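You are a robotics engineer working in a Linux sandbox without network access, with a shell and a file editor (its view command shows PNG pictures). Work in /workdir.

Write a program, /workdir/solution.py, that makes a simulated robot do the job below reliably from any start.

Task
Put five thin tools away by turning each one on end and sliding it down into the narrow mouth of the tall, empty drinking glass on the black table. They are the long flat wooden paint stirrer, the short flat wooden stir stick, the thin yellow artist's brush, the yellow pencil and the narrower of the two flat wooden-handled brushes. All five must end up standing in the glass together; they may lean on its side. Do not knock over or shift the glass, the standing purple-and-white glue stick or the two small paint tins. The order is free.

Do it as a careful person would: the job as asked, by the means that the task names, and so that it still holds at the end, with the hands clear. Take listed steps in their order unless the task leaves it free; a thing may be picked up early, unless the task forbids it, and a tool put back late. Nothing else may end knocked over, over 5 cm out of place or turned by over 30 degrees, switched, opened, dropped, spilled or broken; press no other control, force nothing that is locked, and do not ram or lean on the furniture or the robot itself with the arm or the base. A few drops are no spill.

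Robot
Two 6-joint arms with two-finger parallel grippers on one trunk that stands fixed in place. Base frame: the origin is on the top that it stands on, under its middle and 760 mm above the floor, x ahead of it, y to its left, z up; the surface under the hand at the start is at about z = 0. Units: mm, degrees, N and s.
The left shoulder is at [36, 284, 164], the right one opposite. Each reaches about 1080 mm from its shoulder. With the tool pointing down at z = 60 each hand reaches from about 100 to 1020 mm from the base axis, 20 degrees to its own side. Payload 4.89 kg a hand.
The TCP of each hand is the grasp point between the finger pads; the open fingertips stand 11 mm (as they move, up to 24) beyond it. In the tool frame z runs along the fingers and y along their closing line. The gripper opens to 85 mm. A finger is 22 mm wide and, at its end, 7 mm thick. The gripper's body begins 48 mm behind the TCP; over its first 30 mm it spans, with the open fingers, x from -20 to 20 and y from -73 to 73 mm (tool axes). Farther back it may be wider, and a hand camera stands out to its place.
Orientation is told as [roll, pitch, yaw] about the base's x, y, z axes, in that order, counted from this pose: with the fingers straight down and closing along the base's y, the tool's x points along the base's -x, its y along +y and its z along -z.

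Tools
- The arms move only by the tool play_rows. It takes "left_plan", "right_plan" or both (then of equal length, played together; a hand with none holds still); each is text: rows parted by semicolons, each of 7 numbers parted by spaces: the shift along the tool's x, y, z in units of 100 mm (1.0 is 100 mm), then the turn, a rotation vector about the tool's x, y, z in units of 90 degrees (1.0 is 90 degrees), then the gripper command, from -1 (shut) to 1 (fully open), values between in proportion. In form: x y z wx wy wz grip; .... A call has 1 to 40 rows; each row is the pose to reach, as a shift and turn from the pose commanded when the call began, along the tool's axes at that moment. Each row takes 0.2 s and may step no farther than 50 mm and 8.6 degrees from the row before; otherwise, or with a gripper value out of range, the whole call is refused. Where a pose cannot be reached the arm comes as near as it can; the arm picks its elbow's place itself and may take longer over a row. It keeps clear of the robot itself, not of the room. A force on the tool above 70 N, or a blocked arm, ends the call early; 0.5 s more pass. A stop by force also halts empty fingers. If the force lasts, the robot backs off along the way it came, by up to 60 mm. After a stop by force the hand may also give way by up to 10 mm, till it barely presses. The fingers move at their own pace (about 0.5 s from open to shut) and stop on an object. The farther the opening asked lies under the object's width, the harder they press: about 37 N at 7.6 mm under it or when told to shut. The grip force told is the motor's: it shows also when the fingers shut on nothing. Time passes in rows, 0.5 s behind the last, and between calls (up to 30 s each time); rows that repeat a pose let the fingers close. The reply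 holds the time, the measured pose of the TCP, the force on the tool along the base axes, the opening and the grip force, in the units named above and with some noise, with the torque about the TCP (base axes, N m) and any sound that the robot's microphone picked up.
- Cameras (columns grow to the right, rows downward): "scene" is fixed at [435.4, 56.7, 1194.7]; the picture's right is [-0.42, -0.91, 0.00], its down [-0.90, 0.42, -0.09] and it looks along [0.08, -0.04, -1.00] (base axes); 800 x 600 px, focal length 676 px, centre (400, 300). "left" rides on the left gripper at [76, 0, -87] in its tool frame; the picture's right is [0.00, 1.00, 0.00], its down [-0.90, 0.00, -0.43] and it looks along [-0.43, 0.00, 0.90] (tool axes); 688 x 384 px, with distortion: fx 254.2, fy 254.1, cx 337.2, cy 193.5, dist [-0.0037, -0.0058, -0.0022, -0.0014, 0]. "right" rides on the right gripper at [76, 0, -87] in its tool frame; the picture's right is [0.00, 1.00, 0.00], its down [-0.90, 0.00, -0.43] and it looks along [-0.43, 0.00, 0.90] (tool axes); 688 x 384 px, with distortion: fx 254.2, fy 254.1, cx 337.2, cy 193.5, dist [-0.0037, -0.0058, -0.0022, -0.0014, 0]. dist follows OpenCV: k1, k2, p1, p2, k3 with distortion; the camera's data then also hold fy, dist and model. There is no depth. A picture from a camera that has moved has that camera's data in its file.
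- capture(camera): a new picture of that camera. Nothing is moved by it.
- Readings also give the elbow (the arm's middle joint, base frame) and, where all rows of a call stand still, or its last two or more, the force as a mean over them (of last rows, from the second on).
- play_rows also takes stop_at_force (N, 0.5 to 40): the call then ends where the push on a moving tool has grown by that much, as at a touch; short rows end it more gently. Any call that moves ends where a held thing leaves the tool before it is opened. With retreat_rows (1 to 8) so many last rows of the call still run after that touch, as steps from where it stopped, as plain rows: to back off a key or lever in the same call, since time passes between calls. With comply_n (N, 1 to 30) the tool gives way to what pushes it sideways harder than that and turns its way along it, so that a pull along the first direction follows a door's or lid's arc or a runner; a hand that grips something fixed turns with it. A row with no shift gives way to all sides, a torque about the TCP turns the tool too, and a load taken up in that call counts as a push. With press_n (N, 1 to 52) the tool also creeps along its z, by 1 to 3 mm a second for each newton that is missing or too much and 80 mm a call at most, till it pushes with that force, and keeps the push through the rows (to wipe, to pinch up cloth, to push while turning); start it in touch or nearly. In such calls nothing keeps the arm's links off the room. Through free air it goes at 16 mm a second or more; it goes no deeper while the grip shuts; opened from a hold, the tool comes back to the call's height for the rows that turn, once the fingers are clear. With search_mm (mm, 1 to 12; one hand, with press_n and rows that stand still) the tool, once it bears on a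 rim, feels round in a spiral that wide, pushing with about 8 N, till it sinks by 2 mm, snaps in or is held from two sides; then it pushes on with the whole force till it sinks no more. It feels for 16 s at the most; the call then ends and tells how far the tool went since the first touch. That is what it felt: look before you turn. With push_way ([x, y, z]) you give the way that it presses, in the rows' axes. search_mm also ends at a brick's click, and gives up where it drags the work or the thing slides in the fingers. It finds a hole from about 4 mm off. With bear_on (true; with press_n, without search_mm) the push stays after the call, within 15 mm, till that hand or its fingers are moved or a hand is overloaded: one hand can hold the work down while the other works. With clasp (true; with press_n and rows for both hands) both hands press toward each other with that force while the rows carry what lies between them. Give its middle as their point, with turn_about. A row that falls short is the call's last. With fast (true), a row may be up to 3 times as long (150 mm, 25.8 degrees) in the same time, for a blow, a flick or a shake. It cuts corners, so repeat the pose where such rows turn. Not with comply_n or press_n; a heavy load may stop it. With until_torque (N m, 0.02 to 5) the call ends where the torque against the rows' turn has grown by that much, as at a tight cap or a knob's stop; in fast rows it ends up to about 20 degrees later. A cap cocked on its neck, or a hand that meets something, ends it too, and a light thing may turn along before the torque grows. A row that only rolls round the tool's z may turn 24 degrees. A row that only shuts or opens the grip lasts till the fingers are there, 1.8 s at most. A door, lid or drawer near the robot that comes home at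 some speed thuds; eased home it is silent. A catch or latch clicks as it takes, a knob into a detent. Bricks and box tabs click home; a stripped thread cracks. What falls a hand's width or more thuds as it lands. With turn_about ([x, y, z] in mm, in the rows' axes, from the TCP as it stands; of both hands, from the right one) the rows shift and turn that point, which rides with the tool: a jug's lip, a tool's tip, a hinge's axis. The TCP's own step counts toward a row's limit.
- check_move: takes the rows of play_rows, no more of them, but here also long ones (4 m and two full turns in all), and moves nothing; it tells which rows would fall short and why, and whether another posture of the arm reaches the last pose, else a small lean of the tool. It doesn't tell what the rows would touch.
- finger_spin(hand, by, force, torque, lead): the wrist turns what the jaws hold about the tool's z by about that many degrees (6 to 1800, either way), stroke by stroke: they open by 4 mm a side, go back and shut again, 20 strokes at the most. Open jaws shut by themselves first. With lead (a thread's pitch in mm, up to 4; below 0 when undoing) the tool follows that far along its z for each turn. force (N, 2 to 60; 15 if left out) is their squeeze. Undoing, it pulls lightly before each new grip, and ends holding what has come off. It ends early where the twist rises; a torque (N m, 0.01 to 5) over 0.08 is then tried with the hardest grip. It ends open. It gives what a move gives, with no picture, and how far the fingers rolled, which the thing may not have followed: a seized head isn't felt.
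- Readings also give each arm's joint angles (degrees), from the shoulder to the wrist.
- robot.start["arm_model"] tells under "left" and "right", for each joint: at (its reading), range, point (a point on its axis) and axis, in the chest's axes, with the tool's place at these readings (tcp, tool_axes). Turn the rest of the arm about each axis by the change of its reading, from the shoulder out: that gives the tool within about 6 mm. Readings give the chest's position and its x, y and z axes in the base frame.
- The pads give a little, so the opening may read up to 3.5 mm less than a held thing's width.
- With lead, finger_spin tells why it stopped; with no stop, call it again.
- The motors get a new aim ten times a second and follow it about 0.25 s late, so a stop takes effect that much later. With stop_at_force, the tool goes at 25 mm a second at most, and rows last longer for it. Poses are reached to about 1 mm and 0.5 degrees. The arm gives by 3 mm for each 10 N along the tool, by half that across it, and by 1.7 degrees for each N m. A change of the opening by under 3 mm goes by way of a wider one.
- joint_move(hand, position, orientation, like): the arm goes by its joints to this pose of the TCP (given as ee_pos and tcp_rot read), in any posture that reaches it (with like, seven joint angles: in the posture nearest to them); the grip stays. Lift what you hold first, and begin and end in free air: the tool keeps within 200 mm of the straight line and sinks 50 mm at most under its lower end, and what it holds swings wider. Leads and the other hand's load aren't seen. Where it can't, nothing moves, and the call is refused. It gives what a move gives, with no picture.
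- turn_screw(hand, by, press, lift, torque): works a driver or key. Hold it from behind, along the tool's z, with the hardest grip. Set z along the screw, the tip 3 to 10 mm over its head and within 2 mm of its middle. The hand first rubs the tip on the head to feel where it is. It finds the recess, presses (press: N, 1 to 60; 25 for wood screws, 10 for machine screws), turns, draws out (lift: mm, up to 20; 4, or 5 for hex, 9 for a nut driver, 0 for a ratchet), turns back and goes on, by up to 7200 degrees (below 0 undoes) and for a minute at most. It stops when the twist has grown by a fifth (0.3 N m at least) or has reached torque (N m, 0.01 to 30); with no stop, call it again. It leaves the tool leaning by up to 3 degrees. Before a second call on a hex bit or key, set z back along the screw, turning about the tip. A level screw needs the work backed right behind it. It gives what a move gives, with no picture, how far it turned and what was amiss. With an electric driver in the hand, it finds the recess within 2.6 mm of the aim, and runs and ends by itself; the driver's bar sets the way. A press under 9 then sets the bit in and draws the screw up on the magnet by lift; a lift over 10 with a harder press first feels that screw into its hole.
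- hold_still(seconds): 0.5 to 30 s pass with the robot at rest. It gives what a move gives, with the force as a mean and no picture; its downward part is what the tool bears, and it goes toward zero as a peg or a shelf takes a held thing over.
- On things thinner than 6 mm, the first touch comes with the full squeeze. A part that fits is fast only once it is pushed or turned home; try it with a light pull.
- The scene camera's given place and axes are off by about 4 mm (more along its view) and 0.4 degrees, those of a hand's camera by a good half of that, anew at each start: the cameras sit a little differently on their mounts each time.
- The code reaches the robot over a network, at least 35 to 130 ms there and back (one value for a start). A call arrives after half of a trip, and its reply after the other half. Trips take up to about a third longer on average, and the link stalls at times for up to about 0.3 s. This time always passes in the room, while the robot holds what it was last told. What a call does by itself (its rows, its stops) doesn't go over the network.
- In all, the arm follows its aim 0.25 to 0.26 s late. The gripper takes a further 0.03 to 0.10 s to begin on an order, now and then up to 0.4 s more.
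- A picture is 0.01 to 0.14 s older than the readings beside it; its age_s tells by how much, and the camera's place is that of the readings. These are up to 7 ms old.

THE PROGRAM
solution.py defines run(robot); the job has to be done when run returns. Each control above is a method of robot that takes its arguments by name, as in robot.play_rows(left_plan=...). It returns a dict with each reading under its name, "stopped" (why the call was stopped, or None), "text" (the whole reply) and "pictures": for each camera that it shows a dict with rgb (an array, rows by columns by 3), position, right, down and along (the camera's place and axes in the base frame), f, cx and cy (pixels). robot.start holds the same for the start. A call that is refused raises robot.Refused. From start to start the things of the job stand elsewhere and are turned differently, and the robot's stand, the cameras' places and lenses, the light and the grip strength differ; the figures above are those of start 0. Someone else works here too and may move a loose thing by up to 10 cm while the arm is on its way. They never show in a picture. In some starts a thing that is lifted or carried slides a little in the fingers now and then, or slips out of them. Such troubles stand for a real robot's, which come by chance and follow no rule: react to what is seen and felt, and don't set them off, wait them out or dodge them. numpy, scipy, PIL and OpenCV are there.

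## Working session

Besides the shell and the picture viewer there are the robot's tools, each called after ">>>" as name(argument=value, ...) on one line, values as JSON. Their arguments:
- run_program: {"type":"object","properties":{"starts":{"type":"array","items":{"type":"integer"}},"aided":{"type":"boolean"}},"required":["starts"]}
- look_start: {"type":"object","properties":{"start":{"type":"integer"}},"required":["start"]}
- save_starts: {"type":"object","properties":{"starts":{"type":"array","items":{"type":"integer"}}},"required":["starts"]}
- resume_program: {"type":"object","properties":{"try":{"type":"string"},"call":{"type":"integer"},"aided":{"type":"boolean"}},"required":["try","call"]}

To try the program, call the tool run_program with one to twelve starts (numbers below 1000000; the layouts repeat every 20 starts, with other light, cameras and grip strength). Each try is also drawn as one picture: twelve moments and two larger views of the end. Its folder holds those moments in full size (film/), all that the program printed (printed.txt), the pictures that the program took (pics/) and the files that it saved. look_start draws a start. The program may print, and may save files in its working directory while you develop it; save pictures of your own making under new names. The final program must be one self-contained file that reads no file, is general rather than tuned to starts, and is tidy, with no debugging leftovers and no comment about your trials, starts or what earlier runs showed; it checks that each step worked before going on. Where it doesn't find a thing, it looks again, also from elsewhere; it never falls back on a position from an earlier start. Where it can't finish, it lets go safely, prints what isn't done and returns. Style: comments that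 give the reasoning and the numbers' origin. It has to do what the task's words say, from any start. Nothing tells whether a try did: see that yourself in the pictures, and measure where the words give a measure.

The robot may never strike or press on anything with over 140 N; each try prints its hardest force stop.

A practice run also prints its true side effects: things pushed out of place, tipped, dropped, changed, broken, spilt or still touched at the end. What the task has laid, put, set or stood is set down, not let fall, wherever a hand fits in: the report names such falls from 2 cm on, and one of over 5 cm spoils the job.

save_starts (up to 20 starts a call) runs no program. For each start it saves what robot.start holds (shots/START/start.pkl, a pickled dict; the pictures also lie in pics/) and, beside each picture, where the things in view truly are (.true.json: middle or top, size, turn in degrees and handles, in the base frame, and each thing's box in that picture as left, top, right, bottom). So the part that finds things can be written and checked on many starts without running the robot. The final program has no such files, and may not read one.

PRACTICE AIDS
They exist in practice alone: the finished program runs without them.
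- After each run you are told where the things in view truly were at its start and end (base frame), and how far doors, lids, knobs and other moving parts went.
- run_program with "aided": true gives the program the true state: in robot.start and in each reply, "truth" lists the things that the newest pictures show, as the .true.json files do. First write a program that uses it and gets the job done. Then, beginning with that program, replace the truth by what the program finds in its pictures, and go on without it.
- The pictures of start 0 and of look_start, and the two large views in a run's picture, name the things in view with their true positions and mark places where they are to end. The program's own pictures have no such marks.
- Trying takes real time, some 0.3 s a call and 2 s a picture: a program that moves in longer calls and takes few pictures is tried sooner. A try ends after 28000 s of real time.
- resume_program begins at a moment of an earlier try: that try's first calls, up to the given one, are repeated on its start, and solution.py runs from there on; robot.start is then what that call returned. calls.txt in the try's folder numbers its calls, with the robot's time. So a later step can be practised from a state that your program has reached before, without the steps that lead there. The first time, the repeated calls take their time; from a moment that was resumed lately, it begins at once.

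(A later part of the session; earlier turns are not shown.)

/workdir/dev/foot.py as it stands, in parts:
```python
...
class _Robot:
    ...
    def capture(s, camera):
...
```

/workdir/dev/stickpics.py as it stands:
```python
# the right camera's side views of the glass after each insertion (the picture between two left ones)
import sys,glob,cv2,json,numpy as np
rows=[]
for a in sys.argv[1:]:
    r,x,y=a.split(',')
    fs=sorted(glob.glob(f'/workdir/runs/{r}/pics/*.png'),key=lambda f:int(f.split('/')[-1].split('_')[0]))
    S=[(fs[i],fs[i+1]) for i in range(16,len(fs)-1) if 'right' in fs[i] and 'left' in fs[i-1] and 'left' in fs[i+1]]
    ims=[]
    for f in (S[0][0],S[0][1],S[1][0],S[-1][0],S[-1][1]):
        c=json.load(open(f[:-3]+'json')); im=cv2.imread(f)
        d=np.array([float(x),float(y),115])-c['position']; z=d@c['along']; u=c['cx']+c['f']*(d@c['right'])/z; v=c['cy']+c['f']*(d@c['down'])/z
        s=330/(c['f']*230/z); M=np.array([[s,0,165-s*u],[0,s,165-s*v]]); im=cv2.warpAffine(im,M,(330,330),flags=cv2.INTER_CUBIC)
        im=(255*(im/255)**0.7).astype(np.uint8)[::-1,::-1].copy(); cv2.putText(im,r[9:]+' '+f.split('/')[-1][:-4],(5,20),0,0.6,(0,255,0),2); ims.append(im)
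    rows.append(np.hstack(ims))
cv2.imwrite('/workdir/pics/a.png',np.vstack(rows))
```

View /workdir/pics/a.png

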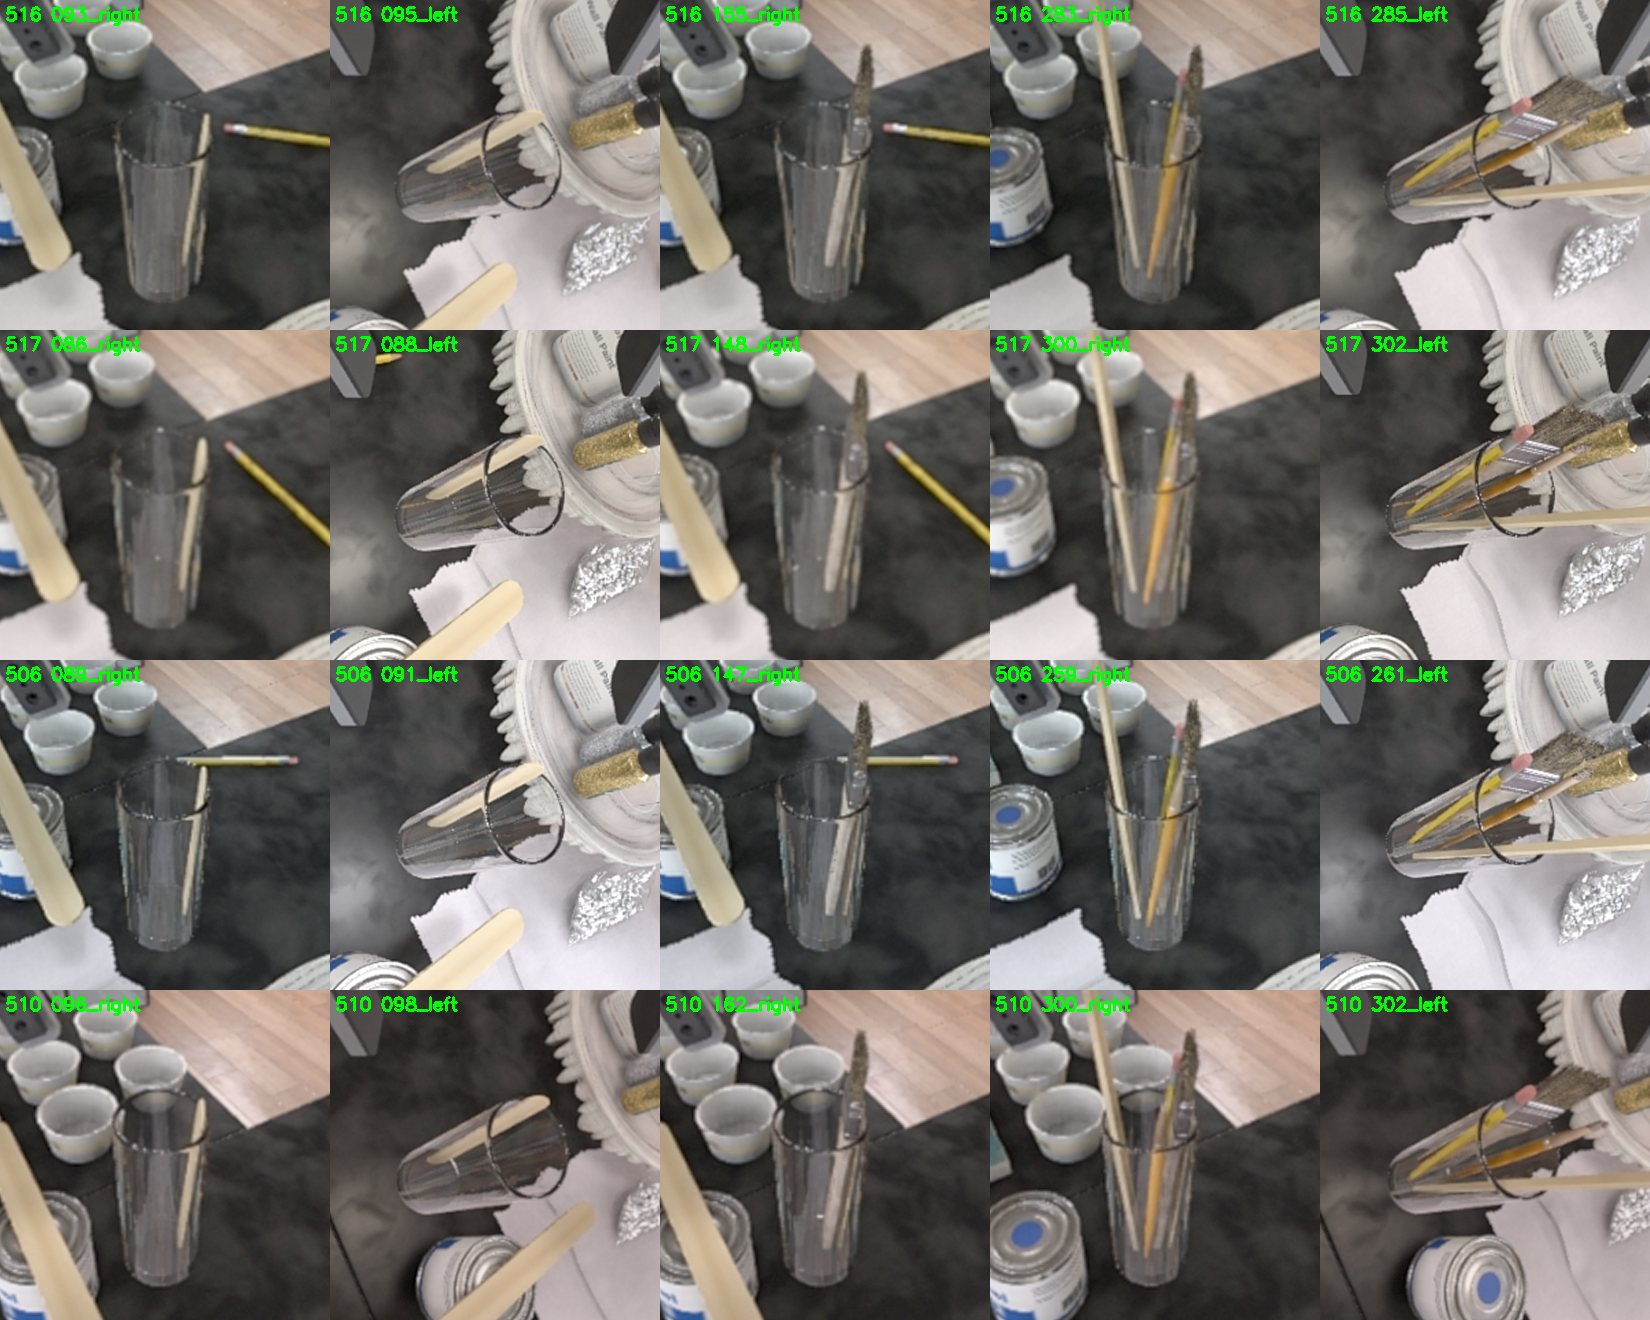

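>>> run_program(starts=[500,502,503,505,508,514,518,519])

```text
start 500: the program ran to its end; ended at 589 s after 245 calls; force stops 0; side effects: none; picture: runs/027_start500/film.png
truly, at the start (base frame, mm): wooden paint paddle middle [500.0, 230.0, 74.0], turned -90.0 degrees; tall glass middle [580.0, 120.0, 75.0], turned -90.0 degrees; round display stand middle [604.0, -166.0, 34.0], turned -90.0 degrees; yellow artist brush middle [375.0, -164.0, 42.0], turned 0.0 degrees; pencil middle [683.0, 106.0, 4.0], turned 48.0 degrees; narrow chip brush middle [382.0, -188.0, 46.0], turned -6.0 degrees; wooden stir stick middle [830.0, 50.0, 73.0], turned -90.0 degrees; glue stick middle [1026.0, 227.0, 49.0], turned -99.0 degrees; brown jar lid middle [661.0, -140.0, 185.0], turned -89.0 degrees; gold paint flip lid middle [611.0, -222.0, 159.0], turned to -0.0 degrees (shut 0.0, open 150.0); silver glitter paint flip lid middle [589.0, -88.0, 159.0], turned to -0.0 degrees (shut 0.0, open 150.0); pearl paint flip lid middle [585.0, -268.0, 159.0], turned to -0.0 degrees (shut 0.0, open 150.0); black bottle cap middle [611.0, -222.0, 148.0], turned -98.0 degrees; gold glitter paint flip lid middle [565.0, -57.0, 159.0], turned to -0.0 degrees (shut 0.0, open 150.0); black bottle cap middle [589.0, -88.0, 148.0], turned -76.0 degrees; black bottle cap middle [586.0, -268.0, 148.0], turned -86.0 degrees
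truly, at the end (base frame, mm): wooden paint paddle middle [561.0, 132.0, 139.0], turned -32.0 degrees; tall glass middle [580.0, 120.0, 75.0], turned -90.0 degrees; round display stand middle [604.0, -166.0, 34.0], turned -90.0 degrees; yellow artist brush middle [577.0, 102.0, 103.0], turned -58.0 degrees; pencil middle [596.0, 131.0, 99.0], turned -20.0 degrees; narrow chip brush middle [593.0, 111.0, 111.0], turned -27.0 degrees; wooden stir stick middle [598.0, 110.0, 89.0], turned 144.0 degrees; glue stick middle [1026.0, 227.0, 49.0], turned -99.0 degrees; old picture on canvas middle [365.0, 485.0, 9.0], turned -90.0 degrees; pearl paint flip lid middle [585.0, -268.0, 159.0], turned to -0.0 degrees (shut 0.0, open 150.0); black bottle cap middle [586.0, -268.0, 148.0], turned -86.0 degrees; white rag middle [418.0, -351.0, 10.0]; rinsing jar middle [500.0, -630.0, 58.0], turned -90.0 degrees; wide chip brush middle [383.0, -233.0, 42.0], turned -10.0 degrees; silver paint flip lid middle [630.0, -285.0, 159.0], turned to -0.0 degrees (shut 0.0, open 150.0); black bottle cap middle [630.0, -285.0, 148.0], turned -70.0 degrees
truly, parts that move: gold paint flip lid turns from 0 (shut) to 150 (open) degrees: -0 at the start, -0 to -0 on the way, -0 at the end; silver glitter paint flip lid turns from 0 (shut) to 150 (open) degrees: -0 at the start, -0 to -0 on the way, -0 at the end; pearl paint flip lid turns from 0 (shut) to 150 (open) degrees: -0 at the start, -0 to -0 on the way, -0 at the end; gold glitter paint flip lid turns from 0 (shut) to 150 (open) degrees: -0 at the start, -0 to -0 on the way, -0 at the end; silver paint flip lid turns from 0 (shut) to 150 (open) degrees: -0 at the start, -0 to -0 on the way, -0 at the end
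all five tools stand in the glass

start 502: the program ran to its end; ended at 640 s after 264 calls; force stops 0; side effects: none; picture: runs/027_start502/film.png
truly, at the start (base frame, mm): wooden paint paddle middle [450.0, 230.0, 74.0], turned -90.0 degrees; tall glass middle [530.0, 120.0, 75.0], turned -90.0 degrees; round display stand middle [554.0, -166.0, 34.0], turned -90.0 degrees; yellow artist brush middle [325.0, -164.0, 42.0], turned 0.0 degrees; pencil middle [875.0, 117.0, 4.0], turned 173.0 degrees; narrow chip brush middle [332.0, -188.0, 46.0], turned -6.0 degrees; wooden stir stick middle [780.0, 50.0, 73.0], turned -90.0 degrees; glue stick middle [911.0, 203.0, 49.0], turned -4.0 degrees; brown jar lid middle [611.0, -140.0, 185.0], turned -89.0 degrees; gold paint flip lid middle [561.0, -222.0, 159.0], turned to -0.0 degrees (shut 0.0, open 150.0); pearl paint flip lid middle [535.0, -268.0, 159.0], turned to -0.0 degrees (shut 0.0, open 150.0); black bottle cap middle [561.0, -222.0, 148.0], turned -98.0 degrees; black bottle cap middle [536.0, -268.0, 148.0], turned -86.0 degrees; silver paint flip lid middle [580.0, -285.0, 159.0], turned to -0.0 degrees (shut 0.0, open 150.0); silver glitter paint flip lid middle [539.0, -88.0, 159.0], turned to -0.0 degrees (shut 0.0, open 150.0); black bottle cap middle [580.0, -285.0, 148.0], turned -70.0 degrees
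truly, at the end (base frame, mm): wooden paint paddle middle [511.0, 132.0, 139.0], turned -30.0 degrees; tall glass middle [530.0, 120.0, 75.0], turned -90.0 degrees; round display stand middle [554.0, -166.0, 34.0], turned -90.0 degrees; yellow artist brush middle [527.0, 102.0, 103.0], turned -59.0 degrees; pencil middle [546.0, 132.0, 99.0], turned 165.0 degrees; narrow chip brush middle [543.0, 113.0, 111.0], turned -38.0 degrees; wooden stir stick middle [549.0, 111.0, 89.0], turned 166.0 degrees; glue stick middle [911.0, 203.0, 49.0], turned -4.0 degrees; pearl paint flip lid middle [535.0, -268.0, 159.0], turned to -0.0 degrees (shut 0.0, open 150.0); black bottle cap middle [536.0, -268.0, 148.0], turned -86.0 degrees; old picture on canvas middle [315.0, 485.0, 9.0], turned -90.0 degrees; silver paint flip lid middle [580.0, -285.0, 159.0], turned to -0.0 degrees (shut 0.0, open 150.0); black bottle cap middle [580.0, -285.0, 148.0], turned -70.0 degrees; rinsing jar middle [450.0, -630.0, 58.0], turned -90.0 degrees; white rag middle [368.0, -351.0, 10.0]; pearl paint bottle middle [536.0, -268.0, 107.0], turned -86.0 degrees
truly, parts that move: gold paint flip lid turns from 0 (shut) to 150 (open) degrees: -0 at the start, -0 to -0 on the way, -0 at the end; pearl paint flip lid turns from 0 (shut) to 150 (open) degrees: -0 at the start, -0 to -0 on the way, -0 at the end; silver paint flip lid turns from 0 (shut) to 150 (open) degrees: -0 at the start, -0 to -0 on the way, -0 at the end; silver glitter paint flip lid turns from 0 (shut) to 150 (open) degrees: -0 at the start, -0 to -0 on the way, -0 at the end; gold glitter paint flip lid turns from 0 (shut) to 150 (open) degrees: -0 at the start, -0 to -0 on the way, -0 at the end
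all five tools stand in the glass

start 503: the program ran to its end; ended at 593 s after 231 calls; force stops 0; side effects: none; picture: runs/027_start503/film.png
truly, at the start (base frame, mm): wooden paint paddle middle [500.0, 180.0, 74.0], turned -90.0 degrees; tall glass middle [600.0, 174.0, 75.0], turned -51.0 degrees; round display stand middle [604.0, -216.0, 34.0], turned -90.0 degrees; yellow artist brush middle [375.0, -214.0, 42.0], turned 0.0 degrees; pencil middle [764.0, 187.0, 4.0], turned -88.0 degrees; narrow chip brush middle [382.0, -238.0, 46.0], turned -6.0 degrees; wooden stir stick middle [830.0, 0.0, 73.0], turned -90.0 degrees; glue stick middle [827.0, 134.0, 49.0], turned 66.0 degrees; silver glitter paint flip lid middle [589.0, -138.0, 159.0], turned to -0.0 degrees (shut 0.0, open 150.0); gold glitter paint flip lid middle [565.0, -107.0, 159.0], turned to -0.0 degrees (shut 0.0, open 150.0); brown jar lid middle [661.0, -190.0, 185.0], turned -89.0 degrees; black bottle cap middle [589.0, -138.0, 148.0], turned -76.0 degrees; black bottle cap middle [565.0, -107.0, 148.0], turned -93.0 degrees; gold paint flip lid middle [611.0, -272.0, 159.0], turned to -0.0 degrees (shut 0.0, open 150.0); black bottle cap middle [611.0, -272.0, 148.0], turned -98.0 degrees; pearl paint flip lid middle [585.0, -318.0, 159.0], turned to -0.0 degrees (shut 0.0, open 150.0)
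truly, at the end (base frame, mm): wooden paint paddle middle [580.0, 184.0, 139.0], turned -23.0 degrees; tall glass middle [600.0, 174.0, 75.0], turned -51.0 degrees; round display stand middle [604.0, -216.0, 34.0], turned -90.0 degrees; yellow artist brush middle [592.0, 155.0, 103.0], turned -71.0 degrees; pencil middle [615.0, 185.0, 99.0], turned 171.0 degrees; narrow chip brush middle [613.0, 167.0, 111.0], turned -29.0 degrees; wooden stir stick middle [618.0, 162.0, 89.0], turned 147.0 degrees; glue stick middle [827.0, 134.0, 49.0], turned 66.0 degrees; pearl paint flip lid middle [585.0, -318.0, 159.0], turned to -0.0 degrees (shut 0.0, open 150.0); black bottle cap middle [585.0, -318.0, 148.0], turned -86.0 degrees; old picture on canvas middle [365.0, 435.0, 9.0], turned -90.0 degrees; wide chip brush middle [384.0, -283.0, 42.0], turned -10.0 degrees; white rag middle [418.0, -401.0, 10.0]; silver paint flip lid middle [630.0, -335.0, 159.0], turned to -0.0 degrees (shut 0.0, open 150.0); black bottle cap middle [630.0, -335.0, 148.0], turned -70.0 degrees; gold paint flip lid middle [611.0, -272.0, 159.0], turned to -0.0 degrees (shut 0.0, open 150.0)
truly, parts that move: silver glitter paint flip lid turns from 0 (shut) to 150 (open) degrees: -0 at the start, -0 to -0 on the way, -0 at the end; gold glitter paint flip lid turns from 0 (shut) to 150 (open) degrees: -0 at the start, -0 to -0 on the way, -0 at the end; gold paint flip lid turns from 0 (shut) to 150 (open) degrees: -0 at the start, -0 to -0 on the way, -0 at the end; pearl paint flip lid turns from 0 (shut) to 150 (open) degrees: -0 at the start, -0 to -0 on the way, -0 at the end; silver paint flip lid turns from 0 (shut) to 150 (open) degrees: -0 at the start, -0 to -0 on the way, -0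 at the end
all five tools stand in the glass

start 505: the program ran to its end; ended at 719 s after 314 calls; force stops 0; side effects: none; picture: runs/027_start505/film.png
truly, at the start (base frame, mm): wooden paint paddle middle [450.0, 280.0, 74.0], turned -90.0 degrees; tall glass middle [563.0, 265.0, 75.0], turned 159.0 degrees; round display stand middle [554.0, -116.0, 34.0], turned -90.0 degrees; yellow artist brush middle [325.0, -114.0, 42.0], turned 0.0 degrees; pencil middle [783.0, 171.0, 4.0], turned 10.0 degrees; narrow chip brush middle [332.0, -138.0, 46.0], turned -6.0 degrees; wooden stir stick middle [780.0, 100.0, 73.0], turned -90.0 degrees; glue stick middle [931.0, 179.0, 49.0], turned 122.0 degrees; gold paint flip lid middle [561.0, -172.0, 159.0], turned to -0.0 degrees (shut 0.0, open 150.0); brown jar lid middle [611.0, -90.0, 185.0], turned -89.0 degrees; pearl paint flip lid middle [535.0, -218.0, 159.0], turned to -0.0 degrees (shut 0.0, open 150.0); black bottle cap middle [561.0, -172.0, 148.0], turned -98.0 degrees; silver paint flip lid middle [580.0, -235.0, 159.0], turned to -0.0 degrees (shut 0.0, open 150.0); black bottle cap middle [536.0, -218.0, 148.0], turned -86.0 degrees; black bottle cap middle [580.0, -235.0, 148.0], turned -70.0 degrees; silver glitter paint flip lid middle [539.0, -38.0, 159.0], turned to -0.0 degrees (shut 0.0, open 150.0)
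truly, at the end (base frame, mm): wooden paint paddle middle [544.0, 276.0, 139.0], turned -28.0 degrees; tall glass middle [563.0, 265.0, 75.0], turned 159.0 degrees; round display stand middle [554.0, -116.0, 34.0], turned -90.0 degrees; yellow artist brush middle [560.0, 246.0, 103.0], turned -45.0 degrees; pencil middle [579.0, 277.0, 100.0], turned -18.0 degrees; narrow chip brush middle [576.0, 258.0, 111.0], turned -29.0 degrees; glue stick middle [931.0, 179.0, 49.0], turned 122.0 degrees; rinsing jar middle [450.0, -580.0, 58.0], turned -90.0 degrees; old picture on canvas middle [315.0, 535.0, 9.0], turned -90.0 degrees; pearl paint flip lid middle [535.0, -218.0, 159.0], turned to -0.0 degrees (shut 0.0, open 150.0); black bottle cap middle [536.0, -218.0, 148.0], turned -86.0 degrees; silver paint flip lid middle [580.0, -235.0, 159.0], turned to -0.0 degrees (shut 0.0, open 150.0); black bottle cap middle [580.0, -235.0, 148.0], turned -70.0 degrees; white rag middle [368.0, -301.0, 10.0]; small white canvas middle [250.0, -625.0, 9.0], turned -90.0 degrees; small enamel tin middle [450.0, 280.0, 36.0], turned -90.0 degrees
truly, parts that move: gold paint flip lid turns from 0 (shut) to 150 (open) degrees: -0 at the start, -0 to -0 on the way, -0 at the end; pearl paint flip lid turns from 0 (shut) to 150 (open) degrees: -0 at the start, -0 to -0 on the way, -0 at the end; silver paint flip lid turns from 0 (shut) to 150 (open) degrees: -0 at the start, -0 to -0 on the way, -0 at the end; silver glitter paint flip lid turns from 0 (shut) to 150 (open) degrees: -0 at the start, -0 to -0 on the way, -0 at the end; gold glitter paint flip lid turns from 0 (shut) to 150 (open) degrees: -0 at the start, -0 to -0 on the way, -0 at the end
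pencil: it slipped out of the fingers
pencil: it slipped out of the fingers
recovering: the left arm was stopped on its way
all five tools stand in the glass

start 508: the program ran to its end; ended at 581 s after 223 calls; force stops 0; side effects: none; picture: runs/027_start508/film.png
truly, at the start (base frame, mm): wooden paint paddle middle [450.0, 230.0, 74.0], turned -90.0 degrees; tall glass middle [561.0, 231.0, 75.0], turned -147.0 degrees; round display stand middle [554.0, -166.0, 34.0], turned -90.0 degrees; yellow artist brush middle [325.0, -164.0, 42.0], turned 0.0 degrees; pencil middle [661.0, 154.0, 4.0], turned 78.0 degrees; narrow chip brush middle [332.0, -188.0, 46.0], turned -6.0 degrees; wooden stir stick middle [780.0, 50.0, 73.0], turned -90.0 degrees; glue stick middle [827.0, 254.0, 49.0], turned 41.0 degrees; brown jar lid middle [611.0, -140.0, 185.0], turned -89.0 degrees; silver glitter paint flip lid middle [539.0, -88.0, 159.0], turned to -0.0 degrees (shut 0.0, open 150.0); gold glitter paint flip lid middle [515.0, -57.0, 159.0], turned to -0.0 degrees (shut 0.0, open 150.0); black bottle cap middle [539.0, -88.0, 148.0], turned -76.0 degrees; black bottle cap middle [515.0, -57.0, 148.0], turned -93.0 degrees; gold paint flip lid middle [561.0, -222.0, 159.0], turned to -0.0 degrees (shut 0.0, open 150.0); pearl paint flip lid middle [535.0, -268.0, 159.0], turned to -0.0 degrees (shut 0.0, open 150.0); black bottle cap middle [561.0, -222.0, 148.0], turned -98.0 degrees
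truly, at the end (base frame, mm): wooden paint paddle middle [542.0, 242.0, 139.0], turned -43.0 degrees; tall glass middle [561.0, 231.0, 75.0], turned -147.0 degrees; round display stand middle [554.0, -166.0, 34.0], turned -90.0 degrees; yellow artist brush middle [559.0, 212.0, 103.0], turned -45.0 degrees; pencil middle [576.0, 243.0, 99.0], turned 170.0 degrees; narrow chip brush middle [575.0, 224.0, 111.0], turned -29.0 degrees; wooden stir stick middle [580.0, 220.0, 89.0], turned 137.0 degrees; glue stick middle [827.0, 254.0, 49.0], turned 41.0 degrees; pearl paint flip lid middle [535.0, -268.0, 159.0], turned to -0.0 degrees (shut 0.0, open 150.0); black bottle cap middle [536.0, -268.0, 148.0], turned -86.0 degrees; old picture on canvas middle [315.0, 485.0, 9.0], turned -90.0 degrees; silver paint flip lid middle [580.0, -285.0, 159.0], turned to -0.0 degrees (shut 0.0, open 150.0); black bottle cap middle [580.0, -285.0, 148.0], turned -70.0 degrees; rinsing jar middle [450.0, -630.0, 58.0], turned -90.0 degrees; white rag middle [368.0, -351.0, 10.0]; pearl paint bottle middle [536.0, -268.0, 107.0], turned -86.0 degrees
truly, parts that move: silver glitter paint flip lid turns from 0 (shut) to 150 (open) degrees: -0 at the start, -0 to -0 on the way, -0 at the end; gold glitter paint flip lid turns from 0 (shut) to 150 (open) degrees: -0 at the start, -0 to -0 on the way, -0 at the end; gold paint flip lid turns from 0 (shut) to 150 (open) degrees: -0 at the start, -0 to -0 on the way, -0 at the end; pearl paint flip lid turns from 0 (shut) to 150 (open) degrees: -0 at the start, -0 to -0 on the way, -0 at the end; silver paint flip lid turns from 0 (shut) to 150 (open) degrees: -0 at the start, -0 to -0 on the way, -0 at the end
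all five tools stand in the glass

start 514: the program ran to its end; ended at 691 s after 277 calls; force stops 0; side effects: none; picture: runs/027_start514/film.png
truly, at the start (base frame, mm): wooden paint paddle middle [450.0, 230.0, 74.0], turned -90.0 degrees; tall glass middle [559.0, 118.0, 75.0], turned 87.0 degrees; round display stand middle [554.0, -166.0, 34.0], turned -90.0 degrees; yellow artist brush middle [325.0, -164.0, 42.0], turned 0.0 degrees; pencil middle [602.0, 266.0, 4.0], turned -31.0 degrees; narrow chip brush middle [332.0, -188.0, 46.0], turned -6.0 degrees; wooden stir stick middle [780.0, 50.0, 73.0], turned -90.0 degrees; glue stick middle [958.0, 212.0, 49.0], turned 0.0 degrees; brown jar lid middle [611.0, -140.0, 185.0], turned -89.0 degrees; silver glitter paint flip lid middle [539.0, -88.0, 159.0], turned to -0.0 degrees (shut 0.0, open 150.0); gold glitter paint flip lid middle [515.0, -57.0, 159.0], turned to -0.0 degrees (shut 0.0, open 150.0); gold paint flip lid middle [561.0, -222.0, 159.0], turned to -0.0 degrees (shut 0.0, open 150.0); black bottle cap middle [539.0, -88.0, 148.0], turned -76.0 degrees; black bottle cap middle [515.0, -57.0, 148.0], turned -93.0 degrees; pearl paint flip lid middle [535.0, -268.0, 159.0], turned to -0.0 degrees (shut 0.0, open 150.0); black bottle cap middle [561.0, -222.0, 148.0], turned -98.0 degrees
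truly, at the end (base frame, mm): wooden paint paddle middle [540.0, 129.0, 139.0], turned -14.0 degrees; tall glass middle [559.0, 118.0, 75.0], turned 87.0 degrees; round display stand middle [554.0, -166.0, 34.0], turned -90.0 degrees; yellow artist brush middle [556.0, 99.0, 103.0], turned -52.0 degrees; pencil middle [575.0, 128.0, 100.0], turned -15.0 degrees; narrow chip brush middle [572.0, 110.0, 111.0], turned -33.0 degrees; wooden stir stick middle [577.0, 105.0, 89.0], turned 138.0 degrees; glue stick middle [958.0, 212.0, 49.0], turned 0.0 degrees; pearl paint flip lid middle [535.0, -268.0, 159.0], turned to -0.0 degrees (shut 0.0, open 150.0); black bottle cap middle [536.0, -268.0, 148.0], turned -86.0 degrees; old picture on canvas middle [315.0, 485.0, 9.0], turned -90.0 degrees; silver paint flip lid middle [580.0, -285.0, 159.0], turned to -0.0 degrees (shut 0.0, open 150.0); black bottle cap middle [580.0, -285.0, 148.0], turned -70.0 degrees; rinsing jar middle [450.0, -630.0, 58.0], turned -90.0 degrees; white rag middle [368.0, -351.0, 10.0]; pearl paint bottle middle [536.0, -268.0, 107.0], turned -86.0 degrees
truly, parts that move: silver glitter paint flip lid turns from 0 (shut) to 150 (open) degrees: -0 at the start, -0 to -0 on the way, -0 at the end; gold glitter paint flip lid turns from 0 (shut) to 150 (open) degrees: -0 at the start, -0 to -0 on the way, -0 at the end; gold paint flip lid turns from 0 (shut) to 150 (open) degrees: -0 at the start, -0 to -0 on the way, -0 at the end; pearl paint flip lid turns from 0 (shut) to 150 (open) degrees: -0 at the start, -0 to -0 on the way, -0 at the end; silver paint flip lid turns from 0 (shut) to 150 (open) degrees: -0 at the start, -0 to -0 on the way, -0 at the end
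all five tools stand in the glass

start 518: the program ran to its end; ended at 600 s after 227 calls; force stops 0; side effects: none; picture: runs/027_start518/film.png
truly, at the start (base frame, mm): wooden paint paddle middle [500.0, 180.0, 74.0], turned -90.0 degrees; tall glass middle [605.0, 178.0, 75.0], turned 61.0 degrees; round display stand middle [604.0, -216.0, 34.0], turned -90.0 degrees; yellow artist brush middle [375.0, -214.0, 42.0], turned 0.0 degrees; pencil middle [688.0, 55.0, 4.0], turned -154.0 degrees; narrow chip brush middle [382.0, -238.0, 46.0], turned -6.0 degrees; wooden stir stick middle [830.0, 0.0, 73.0], turned -90.0 degrees; glue stick middle [924.0, 66.0, 49.0], turned -111.0 degrees; brown jar lid middle [661.0, -190.0, 185.0], turned -89.0 degrees; silver glitter paint flip lid middle [589.0, -138.0, 159.0], turned to -0.0 degrees (shut 0.0, open 150.0); gold glitter paint flip lid middle [565.0, -107.0, 159.0], turned to -0.0 degrees (shut 0.0, open 150.0); black bottle cap middle [589.0, -138.0, 148.0], turned -76.0 degrees; gold paint flip lid middle [611.0, -272.0, 159.0], turned to -0.0 degrees (shut 0.0, open 150.0); black bottle cap middle [565.0, -107.0, 148.0], turned -93.0 degrees; black bottle cap middle [611.0, -272.0, 148.0], turned -98.0 degrees; pearl paint flip lid middle [585.0, -318.0, 159.0], turned to -0.0 degrees (shut 0.0, open 150.0)
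truly, at the end (base frame, mm): wooden paint paddle middle [587.0, 190.0, 139.0], turned -25.0 degrees; tall glass middle [605.0, 178.0, 75.0], turned 61.0 degrees; round display stand middle [604.0, -216.0, 34.0], turned -90.0 degrees; yellow artist brush middle [605.0, 160.0, 103.0], turned -49.0 degrees; pencil middle [621.0, 191.0, 100.0], turned 170.0 degrees; narrow chip brush middle [620.0, 172.0, 111.0], turned -31.0 degrees; wooden stir stick middle [625.0, 167.0, 89.0], turned 148.0 degrees; glue stick middle [924.0, 66.0, 49.0], turned -111.0 degrees; pearl paint flip lid middle [585.0, -318.0, 159.0], turned to -0.0 degrees (shut 0.0, open 150.0); black bottle cap middle [585.0, -318.0, 148.0], turned -86.0 degrees; old picture on canvas middle [365.0, 435.0, 9.0], turned -90.0 degrees; wide chip brush middle [384.0, -283.0, 43.0], turned -10.0 degrees; white rag middle [418.0, -401.0, 10.0]; silver paint flip lid middle [630.0, -335.0, 159.0], turned to -0.0 degrees (shut 0.0, open 150.0); black bottle cap middle [630.0, -335.0, 148.0], turned -70.0 degrees; gold paint flip lid middle [611.0, -272.0, 159.0], turned to -0.0 degrees (shut 0.0, open 150.0)
truly, parts that move: silver glitter paint flip lid turns from 0 (shut) to 150 (open) degrees: -0 at the start, -0 to -0 on the way, -0 at the end; gold glitter paint flip lid turns from 0 (shut) to 150 (open) degrees: -0 at the start, -0 to -0 on the way, -0 at the end; gold paint flip lid turns from 0 (shut) to 150 (open) degrees: -0 at the start, -0 to -0 on the way, -0 at the end; pearl paint flip lid turns from 0 (shut) to 150 (open) degrees: -0 at the start, -0 to -0 on the way, -0 at the end; silver paint flip lid turns from 0 (shut) to 150 (open) degrees: -0 at the start, -0 to -0 on the way, -0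 at the end
all five tools stand in the glass

start 519: the program ran to its end; ended at 672 s after 262 calls; force stops 0; side effects: none; picture: runs/027_start519/film.png
truly, at the start (base frame, mm): wooden paint paddle middle [500.0, 230.0, 74.0], turned -90.0 degrees; tall glass middle [602.0, 80.0, 75.0], turned 143.0 degrees; round display stand middle [604.0, -166.0, 34.0], turned -90.0 degrees; yellow artist brush middle [375.0, -164.0, 42.0], turned 0.0 degrees; pencil middle [909.0, 123.0, 4.0], turned 107.0 degrees; narrow chip brush middle [382.0, -188.0, 46.0], turned -6.0 degrees; wooden stir stick middle [830.0, 50.0, 73.0], turned -90.0 degrees; glue stick middle [916.0, -16.0, 49.0], turned 35.0 degrees; brown jar lid middle [661.0, -140.0, 185.0], turned -89.0 degrees; gold paint flip lid middle [611.0, -222.0, 159.0], turned to -0.0 degrees (shut 0.0, open 150.0); silver glitter paint flip lid middle [589.0, -88.0, 159.0], turned to -0.0 degrees (shut 0.0, open 150.0); pearl paint flip lid middle [585.0, -268.0, 159.0], turned to -0.0 degrees (shut 0.0, open 150.0); black bottle cap middle [611.0, -222.0, 148.0], turned -98.0 degrees; gold glitter paint flip lid middle [565.0, -57.0, 159.0], turned to -0.0 degrees (shut 0.0, open 150.0); black bottle cap middle [589.0, -88.0, 148.0], turned -76.0 degrees; black bottle cap middle [586.0, -268.0, 148.0], turned -86.0 degrees
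truly, at the end (base frame, mm): wooden paint paddle middle [583.0, 91.0, 139.0], turned -30.0 degrees; tall glass middle [602.0, 80.0, 75.0], turned 143.0 degrees; round display stand middle [604.0, -166.0, 34.0], turned -90.0 degrees; yellow artist brush middle [600.0, 61.0, 103.0], turned -53.0 degrees; pencil middle [618.0, 92.0, 100.0], turned -21.0 degrees; narrow chip brush middle [615.0, 72.0, 111.0], turned -30.0 degrees; glue stick middle [916.0, -16.0, 49.0], turned 35.0 degrees; old picture on canvas middle [365.0, 485.0, 9.0], turned -90.0 degrees; pearl paint flip lid middle [585.0, -268.0, 159.0], turned to -0.0 degrees (shut 0.0, open 150.0); black bottle cap middle [586.0, -268.0, 148.0], turned -86.0 degrees; white rag middle [418.0, -351.0, 10.0]; rinsing jar middle [500.0, -630.0, 58.0], turned -90.0 degrees; wide chip brush middle [385.0, -233.0, 43.0], turned -10.0 degrees; silver paint flip lid middle [630.0, -285.0, 159.0], turned to -0.0 degrees (shut 0.0, open 150.0); black bottle cap middle [630.0, -285.0, 148.0], turned -70.0 degrees; pearl paint bottle middle [586.0, -268.0, 107.0], turned -86.0 degrees
truly, parts that move: gold paint flip lid turns from 0 (shut) to 150 (open) degrees: -0 at the start, -0 to -0 on the way, -0 at the end; silver glitter paint flip lid turns from 0 (shut) to 150 (open) degrees: -0 at the start, -0 to -0 on the way, -0 at the end; pearl paint flip lid turns from 0 (shut) to 150 (open) degrees: -0 at the start, -0 to -0 on the way, -0 at the end; gold glitter paint flip lid turns from 0 (shut) to 150 (open) degrees: -0 at the start, -0 to -0 on the way, -0 at the end; silver paint flip lid turns from 0 (shut) to 150 (open) degrees: -0 at the start, -0 to -0 on the way, -0 at the end
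all five tools stand in the glass
```

```bash
cd /workdir && cat runs/027_start505/printed.txt; awk '{printf "%s:%s:%s ", $1,$2,substr($4,1,1)} END{print ""}' runs/027_start505/calls.txt | tr ' ' '\n' | sed -n 150,285p | tr '\n' ' '; echo; grep -v -E "^[0-9]+ [0-9.]+ s (play_rows|capture)$" runs/027_start505/calls.txt | head; ls runs/027_start505/pics | grep png | tr '\n' ' '; python3 dev/stickpics.py 027_start505,563,265 027_start519,602,80; cat dev/foot.py | head -60
```

```text
pencil: it slipped out of the fingers
pencil: it slipped out of the fingers
recovering: the left arm was stopped on its way
all five tools stand in the glass
150:371.6:c 151:372.8:p 152:373.7:p 153:374.7:p 154:375.7:p 155:376.6:p 156:385.0:p 157:387.5:p 158:388.9:p 159:389.9:p 160:394.7:p 161:394.8:c 162:396.2:p 163:396.3:c 164:399.6:p 165:399.7:c 166:410.9:p 167:414.4:p 168:414.4:c 169:417.8:p 170:417.8:c 171:421.0:p 172:423.3:p 173:424.2:p 174:424.3:c 175:425.5:p 176:426.4:p 177:427.4:p 178:430.9:p 179:432.3:p 180:433.2:p 181:434.4:p 182:436.7:p 183:438.7:p 184:441.4:p 185:442.4:p 186:443.7:p 187:444.9:p 188:448.0:p 189:448.1:c 190:452.0:p 191:452.0:c 192:453.9:p 193:456.4:p 194:457.3:p 195:457.4:c 196:458.6:p 197:459.5:p 198:460.5:p 199:461.4:p 200:462.4:p 201:465.8:p 202:467.1:p 203:468.1:p 204:469.3:p 205:471.7:p 206:473.1:p 207:476.0:p 208:476.0:c 209:478.5:p 210:478.6:c 211:481.6:p 212:481.6:c 213:486.7:p 214:486.8:c 215:495.1:p 216:495.1:c 217:499.0:p 218:499.1:c 219:501.0:p 220:503.4:p 221:504.4:p 222:504.4:c 223:505.6:p 224:506.6:p 225:507.6:p 226:508.5:p 227:509.4:p 228:513.1:p 229:514.5:p 230:515.5:p 231:516.4:p 232:517.7:p 233:521.1:p 234:521.1:c 235:523.8:p 236:523.9:c 237:526.9:p 238:527.0:c 239:532.1:p 240:532.1:c 241:539.9:p 242:539.9:c 243:543.8:p 244:543.9:c 245:545.9:p 246:548.4:p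 247:549.4:p 248:549.4:c 249:550.7:p 250:551.7:p 251:552.6:p 252:556.1:p 253:557.4:p 254:558.4:p 255:559.6:p 256:565.6:p 257:574.3:p 258:575.1:p 259:575.1:c 260:580.8:p 261:580.8:c 262:580.9:c 263:582.2:p 264:583.1:p 265:584.1:p 266:592.5:p 267:595.0:p 268:596.8:p 269:598.0:p 270:602.2:p 271:602.2:c 272:603.7:p 273:603.7:c 274:607.1:p 275:607.2:c 276:619.9:p 277:626.5:p 278:626.5:c 279:630.3:p 280:630.4:c 281:632.2:p 282:635.0:p 283:636.0:p 284:636.1:c 285:637.2:p 
000_left.png 000_right.png 000_scene.png 004_right.png 007_right.png 009_right.png 012_right.png 015_right.png 019_left.png 022_left.png 025_left.png 027_left.png 030_left.png 033_left.png 035_left.png 038_left.png 041_left.png 043_left.png 046_left.png 049_left.png 051_left.png 056_left.png 071_right.png 073_right.png 074_left.png 084_left.png 086_right.png 089_left.png 093_left.png 095_left.png 100_left.png 116_left.png 118_left.png 123_left.png 134_right.png 137_right.png 138_left.png 150_left.png 152_right.png 154_left.png 158_left.png 160_left.png 165_left.png 178_right.png 180_right.png 181_left.png 194_left.png 196_right.png 198_left.png 201_left.png 204_left.png 208_left.png 224_left.png 226_left.png 230_left.png 244_left.png 246_left.png 248_left.png 250_left.png 253_left.png 255_left.png 259_left.png 271_left.png 274_left.png 276_left.png 278_left.png 280_left.png 282_left.png 286_left.png 298_right.png 301_right.png 302_left.png 311_left.png 313_right.png 315_left.png 319_left.png 321_left.png 325_left.png 336_right.png 338_right.png 339_left.png 351_left.png 353_right.png 355_left.png 

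# ======== development wrapper
import pickle, time, sys, traceback
np.set_printoptions(suppress=True, precision=2, linewidth=250)
_S = {'t': 0, 'truth': {}, 'n': 0, 'f': None, 'state': None, 'job': None}
_TN = {'stir stick': 'wooden stir stick', 'paint stirrer': 'wooden paint paddle', 'pencil': 'pencil', "artist's brush": 'yellow artist brush', 'narrow brush': 'narrow chip brush'}
def LOG(*a):
    if _S['f'] is None: _S['f'] = open('log.txt', 'w')
    print('%6.1f' % _S['t'], *a, file=_S['f'], flush=True)
def DESC(tool, lie):
    t = _S['truth'].get(_TN.get(tool.name))
    s = f'mid {lie.at(tool.length/2).round(1)} yaw {bearing(lie.axis):.1f} tilt {np.degrees(np.arcsin(lie.axis[2])):.1f}'
    return s + (f"  || true {t['centre']} {t['yaw']} {t['tilt']}" if t else '')
class _Robot:
    def __init__(s, r):
        s.r = r; s.Refused = r.Refused; s.start = r.start; _S['state'] = r.start; s.note(r.start)
    def note(s, rep):
        for t in rep.get('truth', []) or []:
            if 'size' not in t or 'cap' in t['name']: continue
            if 'tin' in t['name']: t = dict(t, name='tin' + str(int(t['centre'][0] > 650)))
            o = _S['truth'].get(t['name'])
            if o is None or np.abs(np.array(o['centre']) - t['centre']).max() > 1.5:
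                LOG('      TRUE', t['name'], t['centre'], t['yaw'], t['tilt'], t['foot_top_z'])
                _S['truth'][t['name']] = t
    def play_rows(s, **k):
        try: rep = s.r.play_rows(**k)
        except s.Refused as e:
            LOG('REFUSED', e); raise
        _S['t'] = rep['t']; _S['state'] = rep
        h = 'left' if 'left_plan' in k else 'right'
        fr = sys._getframe(1); names = []
        while fr and fr.f_code.co_name not in ('do', 'run', '_run'): names.append(fr.f_code.co_name); fr = fr.f_back
        _S['n'] += 1
        snd = [l for l in rep['text'].split('\n') if 'sound' in l or 'heard' in l]
        LOG('   .', _S['n'], h[0], '<'.join(n for n in names if n not in ('play', 'follow', 'put_away')), k[h + '_plan'].count(';') + 1, rep[h + '_ee_pos'], rep[h + '_tcp_rot'], rep[h + '_opening'], rep[h + '_ft_force'], (rep['stopped'] or '')[:110], *snd)
        s.note(rep); return rep
    def capture(s, camera):
        rep = s.r.capture(camera=camera); _S['n'] += 1
        fr = sys._getframe(2)
        while fr.f_code.co_name in ('look_at', '<listcomp>', 'watch', 'look_round'): fr = fr.f_back
        j = _S['job']
        pk = lambda d: {n: (t in SLOTS or t is WIDE_BRUSH, l.foot, l.axis, l.across) for n, (t, l) in d.items()}
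        know = dict(glass=j.room.glass, inside=pk(j.room.inside), lying=pk(j.room.lying), held=pk({j.hand.held[0].name: j.hand.held}) if j.hand.held else {}, mounts=[j.hand.mount.error, j.watcher.mount.error])
        st = {k: v for k, v in _S['state'].items() if k not in ('pictures', 'truth')}
        pickle.dump(dict(rep, state=st, know=know), open(f"{_S['n']:03d}_{fr.f_code.co_name}.pkl", 'wb'))
        s.note(rep); return rep
_init = Job.__init__
def _new_init(self, robot):
    _init(self, robot); _S['job'] = self
Job.__init__ = _new_init
_run = run
def run(robot):
    t0 = time.time()
    try: _run(_Robot(robot))
    except Exception:
        LOG(traceback.format_exc()); print(traceback.format_exc()[-600:])
    LOG('real', time.time() - t0, 'cpu', time.process_time())
```

View /workdir/runs/027_start505/film.png

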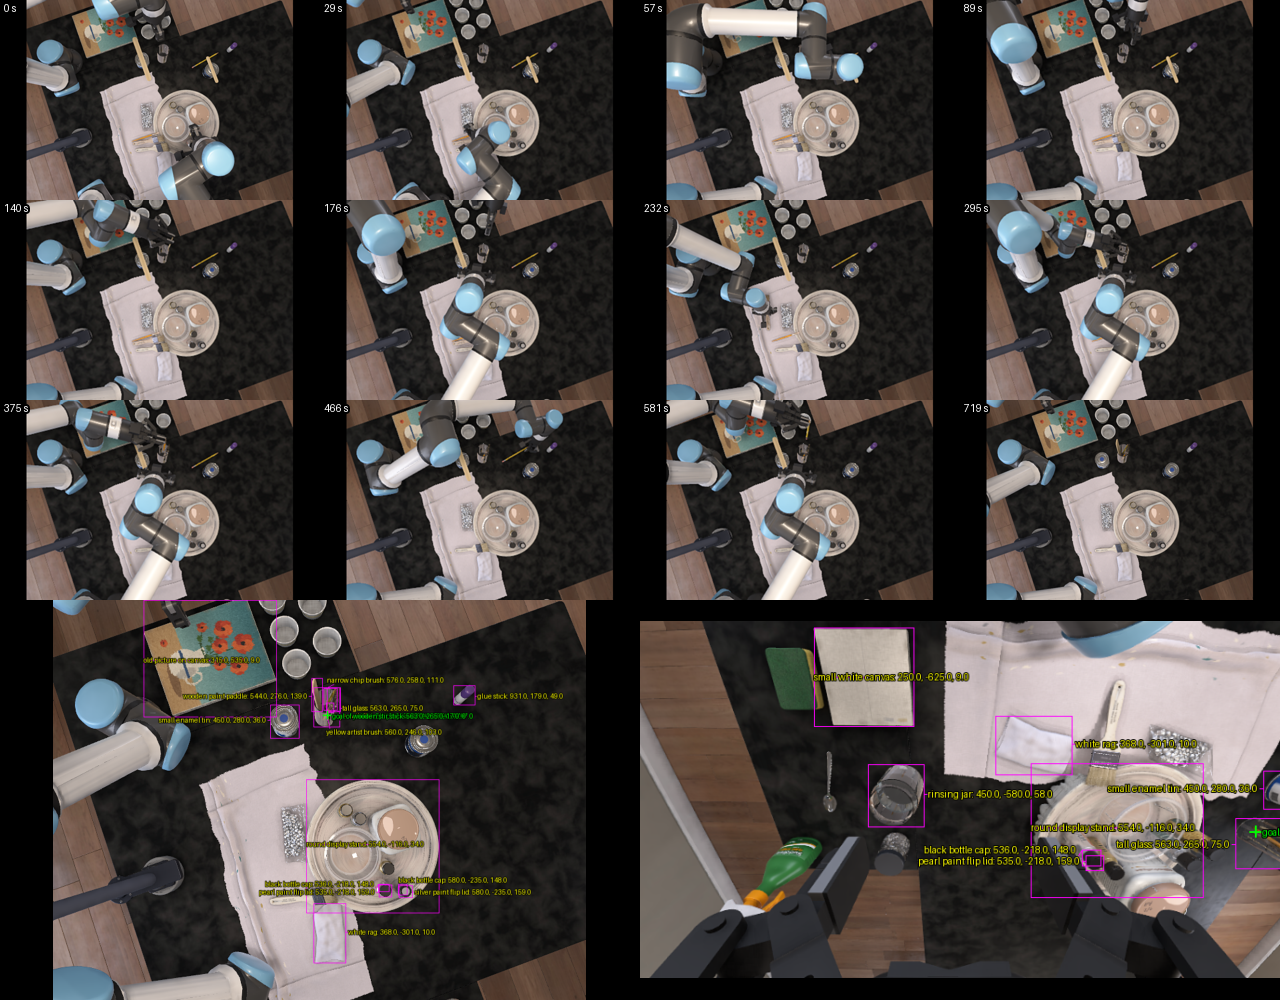

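View /workdir/pics/a.png

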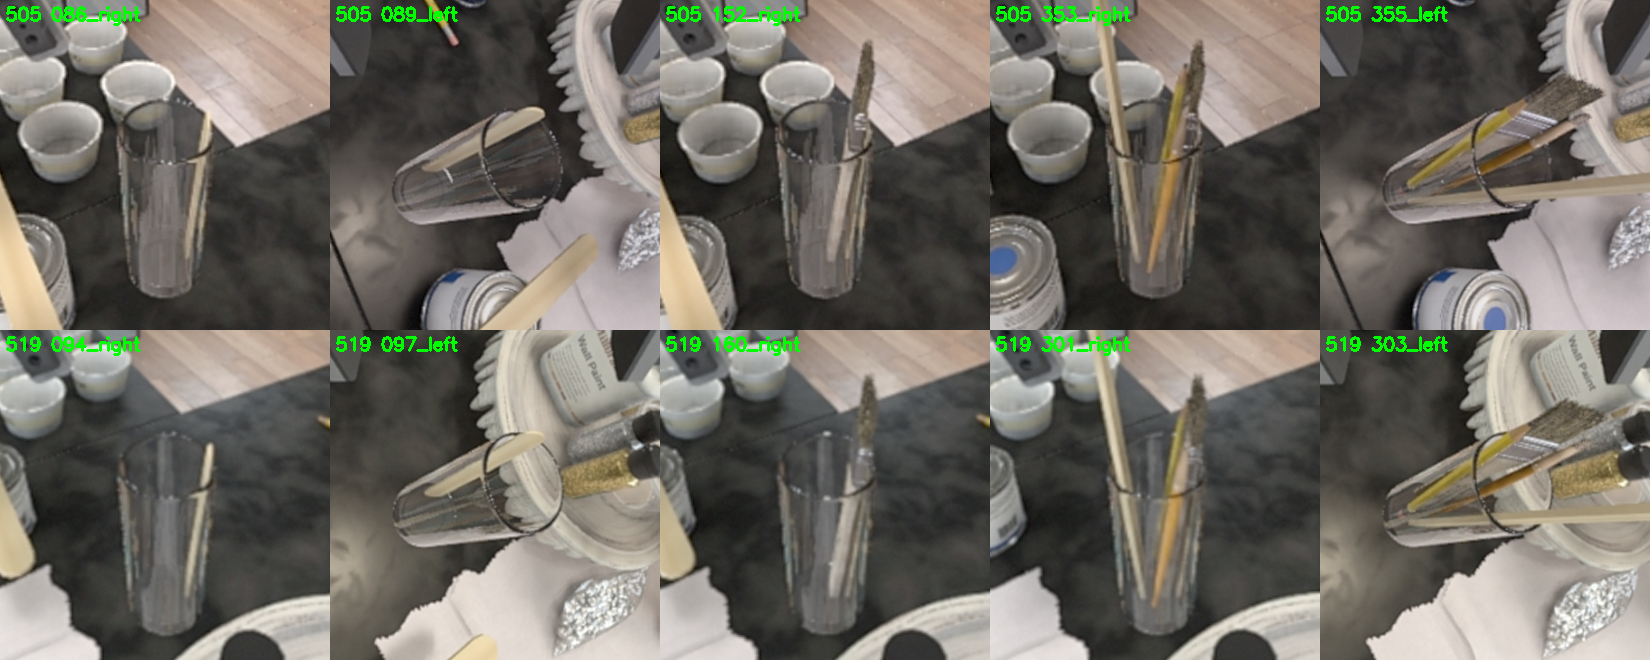

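```bash
cd /workdir && cmp solution.py final_025.py && cat > solution.py <<'EOF'
def run(robot):
    print("stopped:", robot.start["stopped"])
    print(robot.start["text"][:900])
    robot.capture(camera="left")
EOF
```

```text
(no output)
```

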